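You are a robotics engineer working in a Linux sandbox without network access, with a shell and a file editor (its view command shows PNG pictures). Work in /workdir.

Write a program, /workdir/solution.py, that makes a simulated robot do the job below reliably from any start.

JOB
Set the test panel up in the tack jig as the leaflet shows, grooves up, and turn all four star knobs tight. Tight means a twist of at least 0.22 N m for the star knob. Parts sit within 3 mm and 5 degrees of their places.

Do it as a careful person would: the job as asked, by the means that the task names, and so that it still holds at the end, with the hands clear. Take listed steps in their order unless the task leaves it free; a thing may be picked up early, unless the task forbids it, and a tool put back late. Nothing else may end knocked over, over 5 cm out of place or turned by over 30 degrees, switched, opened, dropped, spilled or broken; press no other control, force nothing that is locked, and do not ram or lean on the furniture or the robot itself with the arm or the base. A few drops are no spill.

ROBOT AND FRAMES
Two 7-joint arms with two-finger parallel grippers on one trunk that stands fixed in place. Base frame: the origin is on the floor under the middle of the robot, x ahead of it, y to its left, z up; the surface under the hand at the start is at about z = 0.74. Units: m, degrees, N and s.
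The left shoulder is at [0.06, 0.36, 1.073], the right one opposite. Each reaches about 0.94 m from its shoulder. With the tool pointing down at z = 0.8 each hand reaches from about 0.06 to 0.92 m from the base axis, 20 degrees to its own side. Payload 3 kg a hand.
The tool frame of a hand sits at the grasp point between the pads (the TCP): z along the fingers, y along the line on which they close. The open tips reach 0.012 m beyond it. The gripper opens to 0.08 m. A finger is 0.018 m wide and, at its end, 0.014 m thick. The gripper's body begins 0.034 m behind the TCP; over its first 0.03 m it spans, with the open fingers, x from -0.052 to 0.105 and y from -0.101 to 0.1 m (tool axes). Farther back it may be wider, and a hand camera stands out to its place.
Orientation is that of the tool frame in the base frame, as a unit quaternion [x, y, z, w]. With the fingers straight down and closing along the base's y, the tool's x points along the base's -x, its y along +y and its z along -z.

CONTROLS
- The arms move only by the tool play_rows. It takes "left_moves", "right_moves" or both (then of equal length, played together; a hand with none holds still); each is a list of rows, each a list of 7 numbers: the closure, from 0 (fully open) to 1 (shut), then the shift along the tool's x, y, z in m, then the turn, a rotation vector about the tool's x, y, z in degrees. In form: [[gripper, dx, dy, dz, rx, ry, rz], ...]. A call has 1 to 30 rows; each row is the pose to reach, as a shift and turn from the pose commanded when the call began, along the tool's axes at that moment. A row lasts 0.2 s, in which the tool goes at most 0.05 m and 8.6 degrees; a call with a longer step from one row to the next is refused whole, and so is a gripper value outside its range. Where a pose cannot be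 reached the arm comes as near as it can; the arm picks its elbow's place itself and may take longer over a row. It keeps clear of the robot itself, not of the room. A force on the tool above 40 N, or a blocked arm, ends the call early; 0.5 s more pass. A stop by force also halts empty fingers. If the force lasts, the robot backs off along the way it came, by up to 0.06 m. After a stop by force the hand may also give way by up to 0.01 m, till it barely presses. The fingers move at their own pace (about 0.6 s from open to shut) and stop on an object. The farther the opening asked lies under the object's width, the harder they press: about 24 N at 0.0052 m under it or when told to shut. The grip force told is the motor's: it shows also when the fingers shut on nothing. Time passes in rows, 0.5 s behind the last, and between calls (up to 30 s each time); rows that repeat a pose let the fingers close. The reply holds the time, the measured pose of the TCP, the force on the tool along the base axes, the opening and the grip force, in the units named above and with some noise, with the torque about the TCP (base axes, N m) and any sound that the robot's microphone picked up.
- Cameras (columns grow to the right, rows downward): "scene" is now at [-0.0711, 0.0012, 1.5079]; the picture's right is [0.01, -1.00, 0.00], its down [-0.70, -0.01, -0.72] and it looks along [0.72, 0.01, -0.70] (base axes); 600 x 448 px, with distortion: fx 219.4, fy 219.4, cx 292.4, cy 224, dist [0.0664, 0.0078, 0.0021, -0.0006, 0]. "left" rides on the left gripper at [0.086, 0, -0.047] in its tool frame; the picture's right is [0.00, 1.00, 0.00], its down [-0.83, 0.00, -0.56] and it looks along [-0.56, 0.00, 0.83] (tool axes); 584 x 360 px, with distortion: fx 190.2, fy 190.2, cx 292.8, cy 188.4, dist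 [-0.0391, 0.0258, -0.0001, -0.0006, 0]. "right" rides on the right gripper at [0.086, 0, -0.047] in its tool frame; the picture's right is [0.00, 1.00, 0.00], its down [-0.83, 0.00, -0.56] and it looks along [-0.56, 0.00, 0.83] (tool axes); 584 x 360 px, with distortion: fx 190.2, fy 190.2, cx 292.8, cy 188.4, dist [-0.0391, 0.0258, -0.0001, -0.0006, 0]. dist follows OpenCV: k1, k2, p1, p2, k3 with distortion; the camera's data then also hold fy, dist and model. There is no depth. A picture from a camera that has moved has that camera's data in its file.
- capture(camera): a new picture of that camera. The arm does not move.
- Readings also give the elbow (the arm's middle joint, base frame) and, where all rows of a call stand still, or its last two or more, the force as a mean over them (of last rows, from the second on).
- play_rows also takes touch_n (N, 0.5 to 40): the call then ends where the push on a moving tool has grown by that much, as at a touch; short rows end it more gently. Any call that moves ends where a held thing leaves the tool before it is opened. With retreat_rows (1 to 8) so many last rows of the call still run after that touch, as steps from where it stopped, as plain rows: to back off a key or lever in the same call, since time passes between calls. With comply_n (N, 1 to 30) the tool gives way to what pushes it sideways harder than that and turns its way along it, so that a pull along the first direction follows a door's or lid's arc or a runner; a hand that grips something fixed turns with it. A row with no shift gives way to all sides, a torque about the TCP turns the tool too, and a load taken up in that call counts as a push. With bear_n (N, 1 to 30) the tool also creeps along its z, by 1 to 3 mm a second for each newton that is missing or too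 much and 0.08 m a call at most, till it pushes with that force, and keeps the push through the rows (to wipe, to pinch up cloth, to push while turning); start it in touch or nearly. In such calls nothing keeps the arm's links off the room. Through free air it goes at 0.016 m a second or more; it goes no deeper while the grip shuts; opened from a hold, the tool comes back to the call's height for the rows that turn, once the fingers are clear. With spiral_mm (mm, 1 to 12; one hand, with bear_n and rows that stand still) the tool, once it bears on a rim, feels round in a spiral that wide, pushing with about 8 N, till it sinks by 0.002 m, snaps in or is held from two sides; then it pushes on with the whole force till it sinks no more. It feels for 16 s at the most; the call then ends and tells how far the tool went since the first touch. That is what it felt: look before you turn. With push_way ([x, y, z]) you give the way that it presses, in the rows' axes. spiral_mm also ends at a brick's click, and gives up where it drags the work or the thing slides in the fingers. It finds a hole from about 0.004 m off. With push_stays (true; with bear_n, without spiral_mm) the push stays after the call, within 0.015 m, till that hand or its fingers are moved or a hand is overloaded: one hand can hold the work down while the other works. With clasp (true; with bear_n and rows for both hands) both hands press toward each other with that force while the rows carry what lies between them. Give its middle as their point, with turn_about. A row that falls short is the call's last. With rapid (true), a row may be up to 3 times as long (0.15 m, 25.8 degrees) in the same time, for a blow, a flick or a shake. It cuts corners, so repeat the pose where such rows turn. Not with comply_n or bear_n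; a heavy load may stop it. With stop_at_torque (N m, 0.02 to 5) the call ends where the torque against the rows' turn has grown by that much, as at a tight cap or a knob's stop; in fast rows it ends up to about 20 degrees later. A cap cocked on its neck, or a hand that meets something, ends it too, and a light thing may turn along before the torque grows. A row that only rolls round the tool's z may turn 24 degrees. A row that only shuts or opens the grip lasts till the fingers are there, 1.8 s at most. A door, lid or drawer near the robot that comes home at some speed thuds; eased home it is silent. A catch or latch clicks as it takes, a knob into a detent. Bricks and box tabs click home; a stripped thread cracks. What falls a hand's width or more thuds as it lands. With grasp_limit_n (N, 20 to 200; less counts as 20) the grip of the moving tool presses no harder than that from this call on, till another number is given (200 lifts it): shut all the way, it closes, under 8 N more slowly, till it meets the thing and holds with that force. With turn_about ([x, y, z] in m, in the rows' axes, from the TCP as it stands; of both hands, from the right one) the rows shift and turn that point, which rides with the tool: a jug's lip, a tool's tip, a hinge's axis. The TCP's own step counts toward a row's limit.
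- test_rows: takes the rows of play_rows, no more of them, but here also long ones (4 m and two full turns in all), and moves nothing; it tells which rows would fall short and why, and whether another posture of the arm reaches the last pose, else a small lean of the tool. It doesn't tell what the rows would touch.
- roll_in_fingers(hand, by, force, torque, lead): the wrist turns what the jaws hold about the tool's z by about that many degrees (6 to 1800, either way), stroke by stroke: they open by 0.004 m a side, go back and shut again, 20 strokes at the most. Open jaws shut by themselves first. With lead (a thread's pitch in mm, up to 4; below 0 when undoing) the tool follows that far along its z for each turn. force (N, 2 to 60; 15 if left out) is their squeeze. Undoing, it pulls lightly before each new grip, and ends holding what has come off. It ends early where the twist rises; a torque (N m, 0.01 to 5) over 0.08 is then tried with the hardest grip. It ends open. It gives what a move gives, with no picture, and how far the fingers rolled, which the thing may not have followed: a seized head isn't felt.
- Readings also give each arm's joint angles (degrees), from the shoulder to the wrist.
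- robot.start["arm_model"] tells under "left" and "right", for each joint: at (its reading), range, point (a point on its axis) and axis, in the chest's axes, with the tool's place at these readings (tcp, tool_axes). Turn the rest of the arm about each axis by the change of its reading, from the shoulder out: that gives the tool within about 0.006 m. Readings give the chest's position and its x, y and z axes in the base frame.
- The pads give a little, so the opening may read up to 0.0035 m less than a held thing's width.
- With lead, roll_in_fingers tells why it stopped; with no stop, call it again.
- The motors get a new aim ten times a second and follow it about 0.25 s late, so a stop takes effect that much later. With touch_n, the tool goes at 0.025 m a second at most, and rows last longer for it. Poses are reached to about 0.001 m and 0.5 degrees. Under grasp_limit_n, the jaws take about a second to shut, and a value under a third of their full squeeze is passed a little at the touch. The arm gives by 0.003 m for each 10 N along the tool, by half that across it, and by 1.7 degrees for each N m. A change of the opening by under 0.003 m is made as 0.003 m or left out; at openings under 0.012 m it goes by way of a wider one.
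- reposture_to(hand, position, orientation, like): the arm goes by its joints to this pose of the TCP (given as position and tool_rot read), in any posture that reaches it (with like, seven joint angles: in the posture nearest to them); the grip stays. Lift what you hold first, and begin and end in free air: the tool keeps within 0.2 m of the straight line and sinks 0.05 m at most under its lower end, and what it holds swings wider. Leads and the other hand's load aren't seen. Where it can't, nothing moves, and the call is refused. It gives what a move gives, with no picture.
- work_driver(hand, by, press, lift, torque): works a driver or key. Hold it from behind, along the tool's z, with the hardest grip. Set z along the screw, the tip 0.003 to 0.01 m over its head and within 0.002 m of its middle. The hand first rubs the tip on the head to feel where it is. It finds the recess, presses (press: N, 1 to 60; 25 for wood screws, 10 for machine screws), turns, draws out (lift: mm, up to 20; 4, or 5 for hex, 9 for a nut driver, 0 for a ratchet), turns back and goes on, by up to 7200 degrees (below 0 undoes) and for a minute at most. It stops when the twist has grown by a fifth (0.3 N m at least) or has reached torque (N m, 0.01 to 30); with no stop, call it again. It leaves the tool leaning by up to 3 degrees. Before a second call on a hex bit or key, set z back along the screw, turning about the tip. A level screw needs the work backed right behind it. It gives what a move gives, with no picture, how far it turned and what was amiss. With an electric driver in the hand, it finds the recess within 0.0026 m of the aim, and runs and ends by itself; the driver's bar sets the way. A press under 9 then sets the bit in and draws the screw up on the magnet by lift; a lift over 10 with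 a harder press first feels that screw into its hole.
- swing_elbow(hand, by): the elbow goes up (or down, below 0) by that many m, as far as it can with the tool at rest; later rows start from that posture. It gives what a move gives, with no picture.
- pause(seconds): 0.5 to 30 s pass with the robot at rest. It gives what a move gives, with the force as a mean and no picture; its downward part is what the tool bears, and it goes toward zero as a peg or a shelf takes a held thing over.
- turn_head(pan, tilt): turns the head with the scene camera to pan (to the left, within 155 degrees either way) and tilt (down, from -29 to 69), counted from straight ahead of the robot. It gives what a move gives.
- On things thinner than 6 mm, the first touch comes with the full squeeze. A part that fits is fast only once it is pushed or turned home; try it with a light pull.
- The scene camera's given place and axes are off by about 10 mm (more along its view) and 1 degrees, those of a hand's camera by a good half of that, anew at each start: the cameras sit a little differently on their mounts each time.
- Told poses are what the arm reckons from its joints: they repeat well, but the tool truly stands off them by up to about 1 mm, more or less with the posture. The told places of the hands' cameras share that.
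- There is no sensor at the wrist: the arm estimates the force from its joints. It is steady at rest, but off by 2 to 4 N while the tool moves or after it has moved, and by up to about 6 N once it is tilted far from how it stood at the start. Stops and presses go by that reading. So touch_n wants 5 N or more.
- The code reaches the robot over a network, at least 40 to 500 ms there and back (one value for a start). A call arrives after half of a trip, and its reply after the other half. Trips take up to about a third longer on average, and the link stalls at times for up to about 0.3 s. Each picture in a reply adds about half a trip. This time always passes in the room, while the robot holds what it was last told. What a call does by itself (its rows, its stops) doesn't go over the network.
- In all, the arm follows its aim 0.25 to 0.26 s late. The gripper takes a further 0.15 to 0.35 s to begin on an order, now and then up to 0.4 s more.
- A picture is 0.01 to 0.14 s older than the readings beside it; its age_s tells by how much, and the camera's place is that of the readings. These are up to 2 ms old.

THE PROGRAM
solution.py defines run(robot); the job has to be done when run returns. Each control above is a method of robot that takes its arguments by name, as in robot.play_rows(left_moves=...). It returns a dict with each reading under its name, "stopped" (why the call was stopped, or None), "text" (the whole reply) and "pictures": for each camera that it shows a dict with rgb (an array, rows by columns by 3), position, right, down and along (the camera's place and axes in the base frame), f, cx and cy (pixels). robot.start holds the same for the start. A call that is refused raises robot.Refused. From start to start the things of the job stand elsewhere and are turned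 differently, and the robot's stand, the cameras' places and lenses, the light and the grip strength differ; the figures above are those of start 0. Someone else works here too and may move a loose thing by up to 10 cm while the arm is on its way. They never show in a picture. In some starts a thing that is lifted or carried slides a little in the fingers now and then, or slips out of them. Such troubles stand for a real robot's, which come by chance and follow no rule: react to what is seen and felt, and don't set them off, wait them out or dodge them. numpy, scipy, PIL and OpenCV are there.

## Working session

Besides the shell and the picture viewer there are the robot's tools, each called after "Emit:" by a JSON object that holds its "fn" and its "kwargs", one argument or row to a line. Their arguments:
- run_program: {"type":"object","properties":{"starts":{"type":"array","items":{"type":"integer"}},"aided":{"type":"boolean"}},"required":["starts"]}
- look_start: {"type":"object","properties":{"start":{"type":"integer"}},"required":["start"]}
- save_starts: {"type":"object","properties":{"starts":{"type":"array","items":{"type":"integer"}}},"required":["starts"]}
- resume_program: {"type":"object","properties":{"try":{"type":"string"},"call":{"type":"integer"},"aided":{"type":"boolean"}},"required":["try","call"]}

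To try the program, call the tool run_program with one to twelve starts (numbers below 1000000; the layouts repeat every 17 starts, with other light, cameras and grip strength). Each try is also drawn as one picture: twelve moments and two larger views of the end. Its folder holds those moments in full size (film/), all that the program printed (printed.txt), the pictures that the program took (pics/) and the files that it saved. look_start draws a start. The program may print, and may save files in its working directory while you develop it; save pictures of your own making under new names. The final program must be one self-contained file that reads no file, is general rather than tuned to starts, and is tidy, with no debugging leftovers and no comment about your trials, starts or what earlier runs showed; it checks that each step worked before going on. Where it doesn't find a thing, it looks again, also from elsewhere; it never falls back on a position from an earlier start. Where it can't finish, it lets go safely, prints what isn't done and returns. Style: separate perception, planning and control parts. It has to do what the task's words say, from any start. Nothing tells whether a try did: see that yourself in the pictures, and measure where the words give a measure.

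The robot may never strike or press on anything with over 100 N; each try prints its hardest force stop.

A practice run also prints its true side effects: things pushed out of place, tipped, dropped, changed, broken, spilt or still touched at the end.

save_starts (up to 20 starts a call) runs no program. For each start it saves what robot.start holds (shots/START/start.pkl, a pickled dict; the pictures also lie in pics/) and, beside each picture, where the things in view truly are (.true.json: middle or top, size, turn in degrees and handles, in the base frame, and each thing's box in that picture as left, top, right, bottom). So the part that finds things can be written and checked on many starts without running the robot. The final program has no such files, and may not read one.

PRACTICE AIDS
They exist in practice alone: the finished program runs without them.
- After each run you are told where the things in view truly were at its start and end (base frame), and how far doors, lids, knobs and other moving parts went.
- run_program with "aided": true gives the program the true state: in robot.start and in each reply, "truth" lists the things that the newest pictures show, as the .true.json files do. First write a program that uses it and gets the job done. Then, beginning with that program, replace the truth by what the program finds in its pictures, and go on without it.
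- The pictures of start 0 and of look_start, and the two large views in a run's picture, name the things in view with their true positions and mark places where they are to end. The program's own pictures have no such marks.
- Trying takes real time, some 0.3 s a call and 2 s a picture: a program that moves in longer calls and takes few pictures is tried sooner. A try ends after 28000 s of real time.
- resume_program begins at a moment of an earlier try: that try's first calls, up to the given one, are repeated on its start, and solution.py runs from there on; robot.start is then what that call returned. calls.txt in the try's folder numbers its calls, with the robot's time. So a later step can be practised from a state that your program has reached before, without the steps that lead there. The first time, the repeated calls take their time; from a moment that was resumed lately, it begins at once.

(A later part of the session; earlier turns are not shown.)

```bash
cd /workdir/dev; cat src/52_plan.py; cat src/20_models.py
```

```text
# ======================================================================
# Planning: the leaflet's steps, grips and clear ways
# ======================================================================

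AWKWARD = 20.0


@dataclass(eq=False)
class Slot:
    """A part's place in the jig. It first meets the jig or its neighbours `entry` metres above that place."""
    kind: Kind
    place: Pose
    entry: float
    where: str

    def __str__(self):
        return f"the {self.where}{self.kind.name}"


def leaflet():
    """The slots in the order of the leaflet's steps; within a step, those that the right arm can't reach come first."""
    depths, ends = {1: "far ", -1: "near "}, {1: "left ", -1: "right "}
    corners = [(a, b, depths[a] + ends[b]) for b in (1, -1) for a in (1, -1)]
    return [
        *(Slot(BACKING, Pose((a * 0.027, 0, 0)), 0.005, depths[a]) for a in (1, -1)),
        *(Slot(TAB, Pose((a * 0.022, b * 0.096, 0)), 0.005, where) for a, b, where in corners),
        Slot(MIDDLE, Pose((0, 0, 0.015)), 0.022, ""),
        *(Slot(SILL, Pose.flat(a * 0.0475, 0, 0.015, 90 - 90 * a), 0.022, depths[a]) for a in (-1, 1)),
        *(Slot(PIN, Pose((a * HOLE_X, b * HOLE_Y, -0.016)), 0.016, where) for a, b, where in corners),
        *(Slot(CLAMP, Pose((a * STUD_X, 0, 0.053)), 0.022, depths[a]) for a in (1, -1)),
        *(Slot(KNOB, Pose((a * STUD_X, b * STUD_Y, 0.065)), 0.010, where) for a, b, where in corners),
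    ]


@dataclass(eq=False)
class Grip:
    """A way to hold a part: the tool's pose in the part's frame, and the width between the pads."""
    tool: Pose
    width: float
    cost: float


def grip_at(kind, x, y, tip, top, yaw, lean, width, cost):
    """Pads closing along `yaw` on faces that end at height `top`, with their lowest corner at height `tip`."""
    sin, cos = np.sin(np.radians(lean)), np.cos(np.radians(lean))
    height = tip + 0.012 * cos + 0.009 * abs(sin)
    patch = np.stack(np.meshgrid(np.linspace(-0.009, 0.009, 19), [0], np.linspace(-0.007, 0.012, 20)), -1).reshape(-1, 3)
    patch = hand_pose((0, 0, height), yaw, lean)(patch)
    centre = patch[patch[:, 2] < top].mean(0)
    tool = hand_pose((x - centre[0], y - centre[1], height), yaw, lean)
    part = tool.inv()(kind.model.cloud)
    gap = min(solid.distance(part).min() for solid in gripper_model(round(width, 3)).solids if solid.tag == "body")
    return Grip(tool, width, cost) if gap > 0.003 else None


@lru_cache(maxsize=None)
def grips(kind):
    """The grips worth trying on this kind of part. A lean below zero lifts the camera, which shows the work best."""
    if kind.is_long:
        x, tip, top, width = {BACKING: (0, 2.5, 15, 18), MIDDLE: (0, 2.5, 11, 54), SILL: (14, 24, 38, 22), CLAMP: (0, 2, 12, 22)}[kind]
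        best = -22 if kind is CLAMP else -10
        rows = [(x, y, tip, top, yaw, lean, width, (y / 15) ** 2 + ((lean - best) / 20) ** 2)
                for y in (0, -10, 10, -20, 20) for lean in (18, 10, 0, -10, -16, -22, -28, -34)
                for yaw in ((90, -90) if kind is SILL else (90,))]
    elif kind is TAB:
        rows = [(0, 0, tip, 37, yaw, lean, width, ((tip - 22) / 8) ** 2 + ((lean + 10) / 20) ** 2)
                for tip in (19, 22, 25, 28) for lean in (20, 10, 0, -10, -20) for yaw, width in ((0, 30), (90, 26))]
    elif kind is PIN:
        rows = [(x, 0, tip, 49, 0, lean, 22, ((tip - 35) / 5) ** 2 + ((lean + 10) / 25) ** 2 + (x / 3) ** 2)
                for tip in (35, 38, 41, 43, 45) for lean in (12, 0, -8, -14, -20, -24) for x in ((0, -1.5, -3) if lean < -10 else (0,))]
    else:
        rows = [(0, 0, 13, 26, 0, lean, 34, (lean / 15) ** 2 + AWKWARD * (abs(lean) > 10)) for lean in (0, -8, -12, -16, -20, 8, 12)]
    made = [grip_at(kind, *mm(x, y, tip, top), yaw, lean, width * MM, cost) for x, y, tip, top, yaw, lean, width, cost in rows]
    return [grip for grip in made if grip]


@lru_cache(maxsize=None)
def pinches(kind):
    """Grips from all round, for a part that may lie any way. Each closes along one of the part's axes, through a point."""
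    X, Y, Z = 0, 1, 2
    lines = {TAB: [(X, 26, (0, y, z)) for y in (0, 4) for z in (18, 25, 11)] + [(Y, 30, (x, 0, z)) for x in (0, 4) for z in (18, 25, 11)]
             + [(Z, 37, (0, 0, 18.5))],
             PIN: [(X, 22, (0, 0, z)) for z in (32, 24, 40)] + [(Z, 51, (0, 0, 25.5))],
             KNOB: [(axis, width, (0, 0, z)) for axis, width in ((Y, 34), (X, 40)) for z in (18, 22)]
             + [(X, 18, (0, 0, 3)), (Z, 26, (0, 0, 13))],
             BACKING: [(axis, width, (0, y, 7.5)) for axis, width in ((X, 18), (Z, 15)) for y in (0, -20, 20)],
             CLAMP: [(axis, width, (0, y, 6)) for axis, width in ((X, 22), (Z, 12)) for y in (0, -20, 20)],
             MIDDLE: [(axis, width, (x, y, z)) for axis, width, x, z in ((X, 54, 0, 6), (X, 44, 0, 18), (Z, 22, 12, 11)) for y in (0, -20, 20)],
             SILL: [(axis, width, (x, y, z)) for y in (0, -20, 20) for axis, width, x, z
                    in ((X, 22, 14, 29), (X, 50, 0, 16), (Z, 38, 14, 19), (Z, 22, -12, 11))]}[kind]
    made = []
    for (axis, width, point), angle, depth, sign in itertools.product(lines, range(0, 360, 5), (2.5, 5.5, 8.5), SIGNS):
        across = sign * np.eye(3)[axis]
        ahead = turn(across, angle) @ np.roll(across, 1)
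        tool = Pose(mm(*point) - depth * MM * ahead, np.column_stack([np.cross(across, ahead), across, ahead]))
        made.append(Grip(tool, width * MM, np.sum((tool((0, 0, 0.0025)) - kind.middle) ** 2) / 0.02 ** 2 + (depth - 2.5) / 8))
    return made


def slants(grip, poses, table_z):
    """The (pose, cost) options, best first, among these poses of a part at which this grip keeps the hand off the table."""
    options = []
    for pose in poses:
        across, ahead = pose.R[2] @ grip.tool.R[:, 1:]
        if ahead < -0.55 and abs(across) < 0.42:
            gap = (pose @ grip.tool)(gripper_model(round(grip.width + 0.012, 3)).corners)[:, 2].min() - table_z
            if gap > 0.0015:
                options.append((pose, 2 * (1 - ahead ** 2) + 20 * across ** 2 + ramp(gap, 0.005, 0.0015)))
    return sorted(options, key=lambda option: option[1])


def releases(kind, rest):
    """The (poses, cost) from which a part settles into this rest: as it is or, if it is steady there, a little tipped."""
    steady = kind in (TAB, KNOB) or kind is PIN and 45 < rest.tilt < 135
    tipped = [rest.turned(axis, angle) for axis in np.eye(3)[:2] for angle in (-15, -10, 10, 15)] if steady else []
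    tipped = [pose.raised(-pose(kind.model.corners)[:, 2].min()) for pose in tipped]
    return [([pose @ symmetry for pose in poses for symmetry in kind.symmetries], cost) for poses, cost in (([rest], 0), (tipped, 1))]


def resting_yaws(kind, lying):
    """The yaws at which to put a part down. On its side it is to lie crosswise, as the hand leans best to the left or right."""
    if kind.is_long:
        return 0, 180
    top = np.degrees(np.arctan2(lying.R[1, 2], lying.R[0, 2]))
    return np.array([60, 90, 120, -60, -90, -120]) - top if 30 < lying.tilt < 150 else np.arange(0, 360, 30)


@lru_cache(maxsize=None)
def presses(kind):
    """Ways to set both finger tips on a long part, one behind the other along it; off its middle they reach it from farther."""
    spots = {SILL: ((14, 38), (7, 38), (-13, 22)), MIDDLE: ((0, 22), (10, 22), (-10, 22)),
             BACKING: ((6, 15), (-6, 15)), CLAMP: ((0, 12), (4, 12), (-4, 12))}[kind]
    made = []
    for yaw, lean, (x, z), end in itertools.product((0, 180), (0, -12, -24, -30, -35, -40, -44, -48, 12, 24, 30, 34), spots, (0, -1, 1)):
        tool, aside = hand_pose((0, 0, 0), yaw, lean), ((x, z) != spots[0]) + abs(end)
        spot = mm(x, 0, z) + (0, end * (kind.half[1] - 0.05), 0)
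        tool = tool.shifted(spot - tool((0.009 * np.sign(lean), 0, 0.012)))
        if (lean <= -35 or not aside) and kind.model.distance(tool(gripper_model(0.06).cloud)).min() > -0.0005:
            made.append(Grip(tool, 0.06, (lean / 30) ** 2 + (lean > 0) + 2 * aside + (z < kind.height)))
    return sorted(made, key=lambda press: press.cost)


def toppling_presses(kind, pose, ahead):
    """Ways to set both finger tips, leaning ahead, on the leading upper edge of a long part that lies at this pose."""
    centre, corners = pose(kind.middle), pose(kind.model.corners)
    top = corners[corners[:, 2] > corners[:, 2].max() - 0.001]
    spot = np.append((centre + ahead * (((top - centre) @ ahead).max() - 0.003))[:2], top[0, 2])
    tools = [hand_pose((0, 0, 0), np.degrees(np.arctan2(ahead[1], ahead[0])), lean) for lean in (-35, -30, -40)]
    return [Grip(pose.inv() @ tool.shifted(spot - tool((-0.009, 0, 0.012))), 0.06, 0.0) for tool in tools]


class Obstacles:
    """The surfaces of the things on the table, as points."""

    def __init__(self, things, table_z):
        self.table_z = table_z
        self.points = np.vstack([thing.pose(thing.kind.model.cloud) for thing in things])
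        self.points = self.points[self.points[:, 2] > table_z + 0.001]

    def near(self, point, radius):
        return self.points[(np.abs(self.points[:, 0] - point[0]) < radius) & (np.abs(self.points[:, 1] - point[1]) < radius)]

    def clearance(self, tool, opening):
        """The least gap between the hand and the things; what lies lower than the finger tips doesn't count."""
        model, points = gripper_model(round(opening, 3)), self.near(tool((0, 0, -0.08)), 0.17)
        bottom = tool(model.corners)[:, 2].min()
        local = tool.inv()(points[points[:, 2] > bottom - 0.001])
        gaps = [0.05]
        for solid in model.solids:
            close = local[(np.abs(local - solid.centre) < solid.extent + 0.012).all(1)]
            gaps.append(solid.distance(close).min(initial=0.05) - (0.001 if solid.tag == "body" else 0))
        return min(gaps) if bottom > self.table_z else -1.0

    @cached_property
    def relief(self):
        """The greatest height within about a centimetre, on a grid of 5 mm."""
        heights = np.full((300, 400), self.table_z, np.float32)
        np.maximum.at(heights, self.cell(self.points), self.points[:, 2])
        return cv2.dilate(heights, np.ones((5, 5)))

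    @staticmethod
    def cell(points):
        return np.clip(points[..., 0] * 200, 0, 299).astype(int), np.clip(points[..., 1] * 200 + 200, 0, 399).astype(int)

    def route(self, reach, start, goal, body, margin, detours=(), peril=lambda spots, fall: 0.0):
        """Waypoints of the way, straight or by a detour's places, on which the body clears everything and hangs lowest."""
        count = int((np.linalg.norm(goal.p - start.p) + 0.2 * bool(detours)) / 0.007 + reach.turning(start, goal) / 5) + 3
        steps = np.arange(count)
        turns = np.array([tool.R for tool in reach.blend(start, goal, steps / (count - 1))])
        bodies, ways = (body @ turns.transpose(0, 2, 1)).astype(np.float32), []
        for places in [(), *detours]:
            corners = np.array([start.p, *places, goal.p])[:, :2]
            along = np.append(0, np.cumsum(np.linalg.norm(np.diff(corners, axis=0), axis=1) + 1e-6))
            bends = np.rint(along / along[-1] * (count - 1)).astype(int)
            if np.diff(bends).min() < 2 or along[-1] > 0.009 * count:
                continue
            spots = np.column_stack([np.interp(steps, bends, corners[:, k]) for k in (0, 1)])
            turned = np.minimum(steps * (count - 1) // bends[max(len(places), 1)], count - 1)
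            below = self.relief[self.cell(bodies[turned, :, :2] + spots[:, None].astype(np.float32))]
            heights = np.maximum((below - bodies[turned, :, 2]).max(1) + margin, min(start.p[2], goal.p[2]))
            heights[[0, -1]] = np.maximum(heights[[0, -1]], (start.p[2], goal.p[2]))
            stops = sorted({a + i for a, b in zip(bends, bends[1:]) for i in taut_string(heights[a:b + 1])})
            path = np.column_stack([spots, np.interp(steps, stops, heights[stops])])
            fall = path[:, 2] + bodies[turned, :, 2].min(1) - self.table_z
            lengths = np.linalg.norm(np.gradient(path, axis=0), axis=1) + 0.03 * np.isin(steps, stops)
            cost = lengths @ ((fall + 0.01) * (1 + peril(spots, fall)))
            ways.append((cost, bool(places), [Pose(path[i], turns[turned[i]]) for i in stops]))
        tools = next(tools for _, bent, tools in sorted(ways, key=lambda way: way[0]) if not bent or all(map(reach.allows, tools)))
        return [reach.drawn_in(tool, reach.LEAST_SPARE - 0.001) for tool in tools]


def taut_string(heights):
    """The indices at which a string drawn tight over these evenly spaced heights bends, with its two ends."""
    bends = []
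    for i, height in enumerate(heights):
        while len(bends) > 1 and np.interp(bends[-1], (bends[-2], i), (heights[bends[-2]], height)) > heights[bends[-1]] - 0.001:
            bends.pop()
        bends.append(i)
    return bends


@dataclass(eq=False)
class Stand:
    """Where the tool stands to take or leave a part, and how wide it opens there."""
    part: Pose
    tool: Pose
    opening: float
    cost: float


def best_stand(reach, grip, options, obstacles, gaps, rise):
    """The cheapest of the (part pose, cost) options at which the arm can hold this grip, and also `rise` above it."""
    best, ranked = None, []
    for part, cost in options:
        tool = part @ grip.tool
        if reach.allows(tool) and reach.spare(tool.raised(rise)) > reach.LEAST_SPARE:
            ranked.append((cost + reach.effort(tool), part, tool))
    for cost, part, tool in sorted(ranked, key=lambda row: row[0]):
        for gap in gaps:
            least = cost + (gaps[0] - gap) * 100
            if best is None or least < best.cost:
                opening = min(grip.width + 2 * gap, MAX_OPENING)
                clearance = obstacles.clearance(tool, opening)
                total = least + 2 * ramp(clearance, 0.006, 0.001) ** 2
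                if clearance > 0.001 and (best is None or total < best.cost):
                    best = Stand(part, tool, opening, total)
    return best
# ======================================================================
# What the things are like
# ======================================================================
# The jig's frame lies in the middle of the plate's top, x across the planks and y along them.
# A part's frame lies in the middle of its foot, with the axes it has in the jig.

MM = 0.001
SIGNS = (-1, 1)
PLATE_THICKNESS = 0.020
STUD_X, STUD_Y, STUD_TOP = 0.0615, 0.100, 0.075
HOLE_X, HOLE_Y = 0.0845, 0.050
RACK_FLOOR = 0.004


def mm(*values):
    return np.array(values, float) * MM


def jig_model():
    solids = [box(mm(-110, 110), mm(-140, 140), (-PLATE_THICKNESS, 0), "plate")]
    holes = []
    for a in SIGNS:
        solids.append(box(a * mm(58, 70), mm(-75, 75), mm(0, 15), "rail"))
        solids.append(box(mm(-40.5, 40.5), a * mm(111.5, 116.5), mm(0, 5), "frame"))
        solids.append(box(mm(-40.5, 40.5), a * mm(75.5, 80.5), mm(0, 5), "frame"))
        solids.append(box(mm(-8.5, 8.5), a * mm(80.5, 111.5), mm(0, 5), "frame"))
        for b in SIGNS:
            solids.append(box(b * mm(35.5, 40.5), a * mm(80.5, 111.5), mm(0, 5), "frame"))
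            solids.append(box(b * mm(36.5, 40.5), a * mm(50, 75.5), mm(0, 5), "frame"))
            solids.append(box(b * mm(13.5, 17.5), a * mm(50, 75.5), mm(0, 5), "frame"))
            stud = [(0.004, 0), (0.004, STUD_TOP - MM), (0.003, STUD_TOP)]
            solids.append(lathe(stud, (b * STUD_X, a * STUD_Y), 12, "stud"))
            holes.append((b * HOLE_X, a * HOLE_Y, 0, 0.008, 1))
    return Model(solids, holes)


def backing_model():
    return Model([box(mm(-9, 9), mm(-75, 75), mm(0, 15))])


def tab_model():
    halves = [extrusion(mm((0, 0), (s * 13, 0), (s * 13, 37), (s * 2.5, 37), (0, 34.5)), 0.015) for s in SIGNS]
    return Model(halves, spacing=0.002)


def middle_model():
    deck = mm((-22, 11), (22, 11), (22, 20), (20, 22), (-20, 22), (-22, 20))
    return Model([box(mm(-27, 27), mm(-80, 80), mm(0, 11)), extrusion(deck, 0.080)])


def sill_model():
    deck = mm((-25, 11), (25, 11), (25, 22), (-23, 22), (-25, 20))
    return Model([box(mm(-20, 25), mm(-80, 80), mm(0, 11)), extrusion(deck, 0.080),
                  box(mm(3, 25), mm(-80, 80), mm(22, 38))])


def pin_model():
    return Model([lathe(mm((6.5, 0), (7.5, 1), (7.5, 16))), lathe(mm((11, 16), (11, 48.8), (8.8, 51)))], spacing=0.002)


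def clamp_model():
    holes = [(0, s * STUD_Y, z, 0.0047, facing) for s in SIGNS for z, facing in ((0.012, 1), (0, -1))]
    return Model([box(mm(-11, 11), mm(-115, 115), mm(0, 12))], holes)


def knob_model():
    lobe = mm((0, 0), (12.6, -7.25), (18.6, -3.0), (20, -1.2), (20, 1.2), (18.6, 3.0), (12.6, 7.25))
    corners = np.array([(x * k, y * k, z) for x, y in lobe for k, z in ((1, 0.012), (1, 0.0248), (0.94, 0.026))])
    lobes = [Convex(corners @ turn(UP, angle).T) for angle in range(0, 360, 60)]
    return Model(lobes + [lathe(mm((9, 0), (9, 12)), tag="hub")], spacing=0.002)


def rack_model():
    return Model([box(mm(-20, 20), mm(-100, 100), mm(0, 20))])


@lru_cache(maxsize=None)
def gripper_model(opening, whole=True):
    """The hand in its tool frame, at this opening; whole, it includes its camera and the wrist."""
    half = opening / 2
    solids = [Convex([mm(s * x, t * 103, z) for s in SIGNS for t in SIGNS for x, z in ((20, -34), (30, -100))], "body"),
              box(mm(-53, -28), mm(-16, 16), mm(-80, -44), "body")]
    if whole:
        housing = ((74, -57), (94, -46), (108, -66), (88, -80))
        solids.append(Convex([mm(x, t * 15, z) for t in SIGNS for x, z in housing], "body"))
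        solids.append(lathe(mm((48, -100), (80, -200)), sides=8, tag="body"))
    for s in SIGNS:
        solids.append(box(mm(-9, 9), (s * half, s * (half + 0.0145)), mm(-7, 12), "finger"))
        shank = ((5, -5), (14.5, -5), (27, -22), (27, -34), (8, -34))
        solids.append(Convex([(x, s * (half + y * MM), z * MM) for x in mm(-10.5, 10.5) for y, z in shank], "finger"))
    return Model(solids, spacing=0.004)


@dataclass(eq=False)
class Kind:
    """A sort of part: its shape and colour, and the turn about its z that leaves it looking the same."""
    name: str
    model: Model
    colour: str
    period: float

    @cached_property
    def height(self):
        return self.model.corners[:, 2].max()

    @cached_property
    def half(self):
        return self.model.corners[:, :2].max(0)

    @cached_property
    def middle(self):
        return np.array([0, 0, self.height / 2])

    @cached_property
    def is_long(self):
        return self.model.corners[:, 1].max() > 0.05

    @cached_property
    def symmetries(self):
        return [Pose.flat(0, 0, 0, angle) for angle in np.arange(0, 360, self.period)]

    @cached_property
    def rests(self):
        """The poses in which the part lies still on a level top at z = 0, with its middle over the origin."""
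        poses, centroid = [], self.model.skin[0].mean(0)
        for axis in {"run-off tab": "xy", "stop pin": "x", "star knob": "x"}.get(self.name, "y"):
            turns = Rotation.from_euler(axis, np.arange(360)[:, None], degrees=True).as_matrix()
            heights = -((self.model.corners - centroid) @ turns[:, 2].T).min(0)
            for angle in np.flatnonzero(heights == minimum_filter1d(heights, 25, mode="wrap")):
                pose = Pose(UP * heights[angle] - turns[angle] @ centroid, turns[angle])
                if not any((pose @ s).R[2] @ other.R[2] > 0.99 for other in poses for s in self.symmetries):
                    poses.append(pose)
        return poses


JIG = Kind("jig", jig_model(), "dark", 180)
BACKING = Kind("backing bar", backing_model(), "copper", 180)
TAB = Kind("run-off tab", tab_model(), "metal", 180)
MIDDLE = Kind("middle plank", middle_model(), "metal", 180)
SILL = Kind("sill plank", sill_model(), "metal", 360)
PIN = Kind("stop pin", pin_model(), "metal", 18)
CLAMP = Kind("clamp bar", clamp_model(), "blue", 180)
KNOB = Kind("star knob", knob_model(), "black", 60)
RACK = Kind("pin rack", rack_model(), "yellow", 180)
```

```bash
cd /workdir/dev; cat src/70_work.py
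```

```text
# ======================================================================
# Control: handling the parts
# ======================================================================

PITCH = 0.00125
PROOF_TWIST = 0.5
LEEWAY = {TAB: 0.0025, BACKING: 0.0025, PIN: 0.005, KNOB: 0.0015}
NUDGES = mm((0, 0, 0), (0, 1.3, 0), (0, -1.3, 0), (1.3, 0, 0), (-1.3, 0, 0), (0, 2.6, 0), (0, -2.6, 0))


class Handler:
    """Carries out planned moves. Each raises a Setback where a check fails, with the hand empty and clear."""

    def __init__(self, crew, scout):
        self.crew, self.scout, self.bench = crew, scout, scout.bench

    def carry_out(self, move):
        arm = self.crew.use(move.side)
        try:
            if isinstance(move, Drag):
                self.drag(arm, move)
            elif move.slot:
                self.fit(arm, move)
            else:
                self.take(arm, move)
                self.set_down(arm, move.leave)
        except Setback:
            self.bench.doubt(move.thing)
            if arm.load:
                self.put_aside(arm, move)
            else:
                arm.rise(0.04)
            raise

    def put_aside(self, arm, move):
        """Get rid of the load safely: on a free spot, else where it was taken, else on what lies under it."""
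        thing = arm.load
        for stand in self.bench.lay_by(move):
            with suppress(Setback):
                self.set_down(arm, stand) if arm.load else None
        with suppress(Setback):
            if arm.load:
                arm.lower(arm.aim.raised(self.bench.table_z - thing.pose(thing.kind.model.corners)[:, 2].min()))
                arm.let_go(move.take.opening)
        arm.rise(0.02)

    def take(self, arm, move):
        """Grip the part, see that it is between the pads as planned, and lift it."""
        thing, bench = move.thing, self.bench
        thing.pose = move.take.part
        arm.intend_opening(move.take.opening)
        self.scout.sight(arm, thing, move.take.tool.raised(HOVER))
        tool = thing.pose @ move.grip.tool
        try:
            arm.move(tool.raised(0.04), rest=0)
            if not arm.move(tool, step=0.01, touch_n=12) and not arm.move(tool, step=0.003, touch_n=12):
                raise Setback(f"the fingers didn't get down beside the {thing.kind.name}")
            arm.set_opening(0.0)
            if not -0.005 < arm.opening - move.grip.width < 0.003:
                raise Setback(f"the grip missed the {thing.kind.name}")
            held, planned = arm.pose.inv() @ thing.pose, move.grip.tool.inv()
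            held = Pose((held.p[0], planned.p[1], held.p[2]), planned.R)
            thing.pose = arm.pose @ held
            if thing.kind.is_long and not thing.sure and not end_shows(thing, arm.look(), bench.bodies(thing)):
                raise Setback(f"the {thing.kind.name} isn't between the pads as it should be")
        except Setback:
            arm.reach.failed.append(tool)
            arm.let_go(move.take.opening)
            raise
        arm.load, arm.held, thing.sure = thing, held, False
        arm.move(arm.aim.raised(0.02), step=0.01, rest=0)

    def look_at_load(self, arm):
        """Take a picture and correct the load's pose in the hand by it."""
        view, before = arm.look(), arm.held
        arm.held = find_held(arm.load.kind, arm.held, view, self.bench.things(arm.load), self.bench.table_z)
        note(' held', D(arm.held @ before.inv()), truth_near(arm.load.kind, view.tool @ arm.held), 'open', arm.opening)
        return view

    def set_down(self, arm, stand):
        """Put the load on the table. Unless it is left upright, it has to be looked for again."""
        thing = arm.load
        self.crew.travel(arm, (stand.part @ arm.held.inv()).raised(0.022 if stand.part.p[2] > self.bench.table_z + 0.001 else 0.012))
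        self.look_at_load(arm)
        tool = stand.part @ arm.held.inv()
        short = arm.lower(tool, beyond=0.016)
        if short > 0.002:
            short = arm.lower(tool, 12)
        if short > 0.005 and thing.kind is PIN:
            arm.press([arm.aim] * 3, 8, spiral_mm=3)
        note('  set down', M(short))
        pose = Pose((*thing.pose.p[:2], stand.part.p[2]), stand.part.R)
        arm.let_go(stand.opening)
        thing.pose = pose
        if short > 0.003 or not thing.is_upright:
            self.bench.doubt(thing)

    def drag(self, arm, move):
        """Slide a long part over the table under the finger tips, or roll it over; then it has to be looked for again."""
        thing = move.thing
        arm.intend_opening(move.press.width)
        self.scout.sight(arm, thing, (thing.pose @ move.press.tool).raised(0.05))
        tool = thing.pose @ move.press.tool
        arm.move(tool.raised(0.008), rest=0)
        short = arm.lower(tool, beyond=0.006)
        if short > 0.002:
            short = arm.lower(tool, 12, beyond=0.006)
        if abs(short) > 0.004:
            raise Setback(f"the finger tips didn't meet the top of the {thing.kind.name}")
        way = [arm.aim] * 3
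        for shift in move.shifts:
            way += arm.reach.between(way[-1], way[0].shifted(shift), 0.01)
        arm.press(way + way[-1:], 18)
        thing.pose, thing.sure = thing.pose.shifted((arm.pose.p - tool.p) * (1, 1, 0)), False
        arm.rise(0.05, rest=2)
        if not thing.is_upright:
            self.bench.doubt(thing)
            return
        seen = refit(thing.kind, thing.pose, [arm.look()], self.bench.bodies(thing))
        note(' dragged', round(seen.score, 2), D(thing.pose.inv() @ seen.pose))
        if seen.score < 0.3:
            raise Setback(f"the {thing.kind.name} didn't come along")
        thing.pose = seen.pose

    def fit(self, arm, move):
        """Take a part, bring it into its slot, let go and see that it sits there."""
        slot, bench = move.slot, self.bench
        self.take(arm, move)
        self.insert(arm, move)
        if slot.kind is KNOB:
            self.start_thread(arm)
        arm.let_go(move.leave.opening)
        bench.forget(move.thing)
        move.thing.pose = (bench.jig.pose @ slot.place).raised(0.001 * (slot.kind is KNOB))
        bench.fitted[slot] = move.thing
        self.scout.confirm(arm, slot)

    def insert(self, arm, move):
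        """Bring the load over its slot and let it down, a little to one side or another if it doesn't go in."""
        slot, jig = move.slot, self.scout.jig_for[arm.side]
        place = self.bench.jig.pose.inv() @ move.leave.part
        early = place.p[2] - slot.place.p[2]
        depth, aside = slot.entry - early, slot.place.R @ mm(1.5, 0, 0) * (slot.kind is SILL)
        over = (jig @ place.shifted(aside) @ arm.held.inv()).raised(depth + 0.008)
        if slot.kind is PIN:
            over = over.shifted(jig.R @ (np.sign(place.p[0]) * 0.004, 0, 0))
            self.crew.travel(arm, over.raised(0.04))
            arm.move(over, step=0.01, rest=2, touch_n=15)
        else:
            self.crew.travel(arm, over)
        nudge = np.zeros(3)
        for attempt, usual_nudge in enumerate(NUDGES):
            tool, high_end = self.line_up(arm, move, place)
            nudge = nudge - mm(0, high_end, 0) if attempt and high_end else usual_nudge
            spot = tool.shifted(jig.R @ (aside + nudge))
            arm.move(spot.raised(depth + 0.003), step=0.005)
            short = self.seat(arm, spot, slot.kind, early)
            if short < LEEWAY.get(slot.kind, 0.003):
                break
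            clear = max(depth + 0.004 - short * (not slot.kind.is_long), 0.003)
            arm.move(arm.pose.raised(clear), step=0.005, rest=2, free=False)
            if slot.kind is KNOB and attempt % 3 == 0:
                self.feel_slide(arm, spot.raised(depth))
        else:
            arm.reach.failed.append(tool)
            raise Setback(f"{slot} doesn't go in")
        if slot.kind is SILL:
            spot = spot.shifted(-jig.R @ aside)
            arm.move(arm.aim.raised(0.0015), Pose((*spot.p[:2], arm.aim.p[2] + 0.001), spot.R), step=0.001, free=False)
            arm.lower(spot)
            note('  slide', M(arm.pose.p - tool.p), arm.force)

    def line_up(self, arm, move, place):
        """From a picture over the slot: the tool's pose that brings the load to its place, and which end has swung up (0 for none)."""
        bench, kind, jig = self.bench, move.slot.kind, self.scout.jig_for[arm.side]
        view = self.look_at_load(arm)
        load = view.tool @ arm.held
        jig = fit_jig(jig, view, bench.bodies(move.thing)[1:] + [(kind.model, load)])
        tool, swing = jig @ place @ arm.held.inv(), arm.held.angle_to(move.grip.tool.inv())
        if abs(arm.opening - move.grip.width + 0.001) > 0.0045 or swing > 12 or swing > 2.5 and not (
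                arm.reach.allows(tool) and bench.obstacles(move.thing).clearance(tool, move.leave.opening) > 0):
            raise Setback(f"the {kind.name} has shifted in the fingers")
        lengthwise = jig.R.T @ load.R[:, 1]
        return tool, np.sign(lengthwise[1] * lengthwise[2]) * (abs(lengthwise[2]) > 0.04)

    def feel_slide(self, arm, on_tip):
        """Find how far the knob has slid down in the fingers, by setting the rim of its hub on the stud's tip."""
        height, on_tip = arm.aim.p[2] - on_tip.p[2], on_tip.shifted(on_tip.R[:, 1] * 0.005)
        arm.move(on_tip.raised(height + 0.002), step=0.005)
        slide = arm.lower(on_tip, beyond=0.007)
        note('  felt', M(slide))
        arm.held = arm.held.shifted(-UP @ on_tip.R * slide)
        arm.move(arm.pose.raised(0.005), step=0.005, rest=2, free=False)

    def seat(self, arm, tool, kind, early):
        """Let the load down, push if it stops short, and then feel round for the way in; gives how far short it ends."""
        beyond = 0.002 if kind is PIN and early > 0.001 else 0.004
        short = arm.lower(tool, 7, beyond)
        note('  lower', M(arm.pose.p - tool.p), arm.force)
        if short > 0.002 and kind is not KNOB:
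            short = arm.lower(tool, 14, beyond)
            note('  firm', M(arm.pose.p - tool.p), arm.force)
        if short > 0.0025 and kind in (BACKING, TAB, PIN, CLAMP) and early < 0.001:
            arm.press([arm.aim] * 3, 8, spiral_mm=3)
            short = arm.pose.p[2] - tool.p[2]
            note('  spiral', M(arm.pose.p - tool.p), arm.force, arm.stopped[28:60])
        return short

    def start_thread(self, arm):
        """Screw the knob that is held on its stud's tip most of the way down, and try it with a light pull."""
        start, arm.load = arm.pose, None
        for _ in range(3):
            self.spin(arm, 1800)
            arm.set_opening(0.0)
            if arm.opening < 0.025:
                arm.let_go(0.05)
                raise Setback("the star knob came off its stud")
            low = arm.aim
            arm.move(low.raised(0.006), step=0.002, touch_n=10, free=False)
            rise = arm.pose.p[2] - low.p[2]
            note('  pull', M(rise), arm.force, arm.opening)
            arm.lower(low, 10, 0.0) if rise > 0.004 else arm.move(low, step=0.002, free=False)
            if rise < 0.004:
                return
            arm.set_opening(0.046)
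            arm.move(Pose(start.p, arm.aim.R))

    def spin(self, arm, degrees):
        """Screw the knob between the fingers down by so many degrees, or till it comes up tight."""
        start, rolled = arm.pose, 0.0
        for _ in range(6):
            rolled += arm.roll(degrees - rolled, torque=0.35, lead=PITCH / MM)
            note('  roll', round(rolled), arm.stopped[:40], M(arm.pose.p - start.p))
            if "nothing" in arm.stopped:
                return
            tight = "torque asked" in arm.stopped
            arm.move(Pose(start.p - UP * PITCH * rolled / 360, arm.aim.R))
            if tight or degrees - rolled < 20:
                return

    def twist(self, arm, axis):
        """Shut the fingers on the knob, turn it a little further about its stud and give the twist that it bears."""
        idle = arm.torque[2]
        arm.set_opening(0.0)
        for _ in range(16):
            arm.play([arm.aim.turned(UP, -0.8, axis)] * 2, free=False)
            if arm.torque[2] - idle > PROOF_TWIST:
                break
        note('   twist', round(arm.torque[2] - idle, 2), arm.opening)
        return arm.torque[2] - idle

    def tighten(self, slot):
        """Turn a knob that is on its stud till it bears the proof twist; tells whether it did so from the first."""
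        bench, knob = self.bench, self.bench.fitted[slot]
        side, stand = bench.knob_stand(slot)
        if stand is None:
            raise Setback(f"no hand gets at {slot}")
        arm, jig = self.crew.use(side), self.scout.jig_for[side]
        tool, axis = jig @ bench.jig.pose.inv() @ stand.tool, jig(slot.place.p)
        for attempt in range(5):
            arm.intend_opening(stand.opening)
            seen = best_fit((KNOB,), jig @ slot.place, [self.crew.picture_from(arm, tool.raised(0.04))], bench.bodies(knob))
            note('tighten', slot, side, round(seen.score, 2), truth_near(KNOB, seen.pose))
            reached = arm.move(tool.turned(UP, wrap(seen.pose.yaw - stand.part.yaw, 60), axis), step=0.01, rest=2, touch_n=15)
            twist = self.twist(arm, axis) if reached else 0.0
            there, arm.aim = arm.opening > 0.025, arm.pose
            arm.set_opening(stand.opening)
            if reached and there and twist < PROOF_TWIST:
                self.spin(arm, 1080)
            arm.let_go(stand.opening)
            if not there:
                bench.doubt(knob)
                raise Setback(f"{slot} isn't on its stud")
            if twist >= PROOF_TWIST:
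                knob.pose = bench.jig.pose @ slot.place
                return attempt == 0
        raise Setback(f"{slot} doesn't come up tight")


# ======================================================================
# Control: the job
# ======================================================================

MOVES_PER_SLOT = 16


class Job:
    """Works through the leaflet, planning each move from what the bench holds at that moment."""

    def __init__(self, robot):
        self.crew = Crew(robot)
        self.scout = Scout(self.crew)
        self.tight = set()

    def do(self):
        self.scout.get_bearings()
        self.finish()

    def finish(self):
        bench, handler = self.scout.bench, Handler(self.crew, self.scout)
        for _ in range(4):
            self.fill_slots(bench, handler)
            try:
                self.tighten_knobs(bench, handler)
            except Setback as setback:
                print(f"Setback: {setback}")
                note('SETBACK', setback)
                continue
            for end in SIGNS:
                self.scout.review(self.scout.look_round(bench.jig.pose((0, end * 0.07, 0))))
            if not bench.open_slots():
                return

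    def fill_slots(self, bench, handler):
        tries = Counter()
        self.scout.search()
        while bench.open_slots():
            slot = bench.open_slots()[0]
            tries[slot] += 1
            if tries[slot] > MOVES_PER_SLOT:
                raise Setback(f"{slot} couldn't be fitted")
            move = bench.next_move(slot)
            note(describe(self, slot, move))
            try:
                handler.carry_out(move) if move else self.look_again(bench, slot, tries)
            except Setback as setback:
                print(f"Setback: {setback}")
                note('SETBACK', setback)
            self.scout.search()
            self.tight.clear()

    def look_again(self, bench, slot, tries):
        """With no move in sight for a slot, have the parts for it looked for afresh."""
        tries[slot] += MOVES_PER_SLOT // 3
        things = [thing for thing in bench.loose if thing.kind is slot.kind or bench.is_astray(thing)]
        for thing in things:
            bench.doubt(thing)
        if not any(thing.kind is slot.kind for thing in things):
            bench.missing.append(Thing(slot.kind, bench.jig.pose))

    def tighten_knobs(self, bench, handler):
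        """Go round the knobs till all are found tight, as turning one may ease its fellow."""
        slots = [slot for slot in bench.slots if slot.kind is KNOB]
        for _ in range(4):
            for slot in slots:
                if slot not in self.tight:
                    if not handler.tighten(slot):
                        self.tight -= {other for other in slots if other.place.p[0] == slot.place.p[0]}
                    self.tight.add(slot)
            slots.reverse()

    def left_undone(self):
        bench = self.scout.bench
        slots = bench.slots if bench else leaflet()
        return ([f"{slot} isn't fitted" for slot in slots if not bench or slot not in bench.fitted]
                + [f"{slot} isn't tight" for slot in slots if slot.kind is KNOB and slot not in self.tight])


def run(robot):
    job = Job(robot)
    try:
        job.do()
    except Setback as setback:
        print(f"Giving up: {setback}")
    for side in sorted(job.crew.busy):
        with suppress(Setback):
            job.crew.park(job.crew.arms[side])
    undone = job.left_undone()
    print("Not done: " + "; ".join(undone) if undone else "The panel is set up and all four knobs are tight.")
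```

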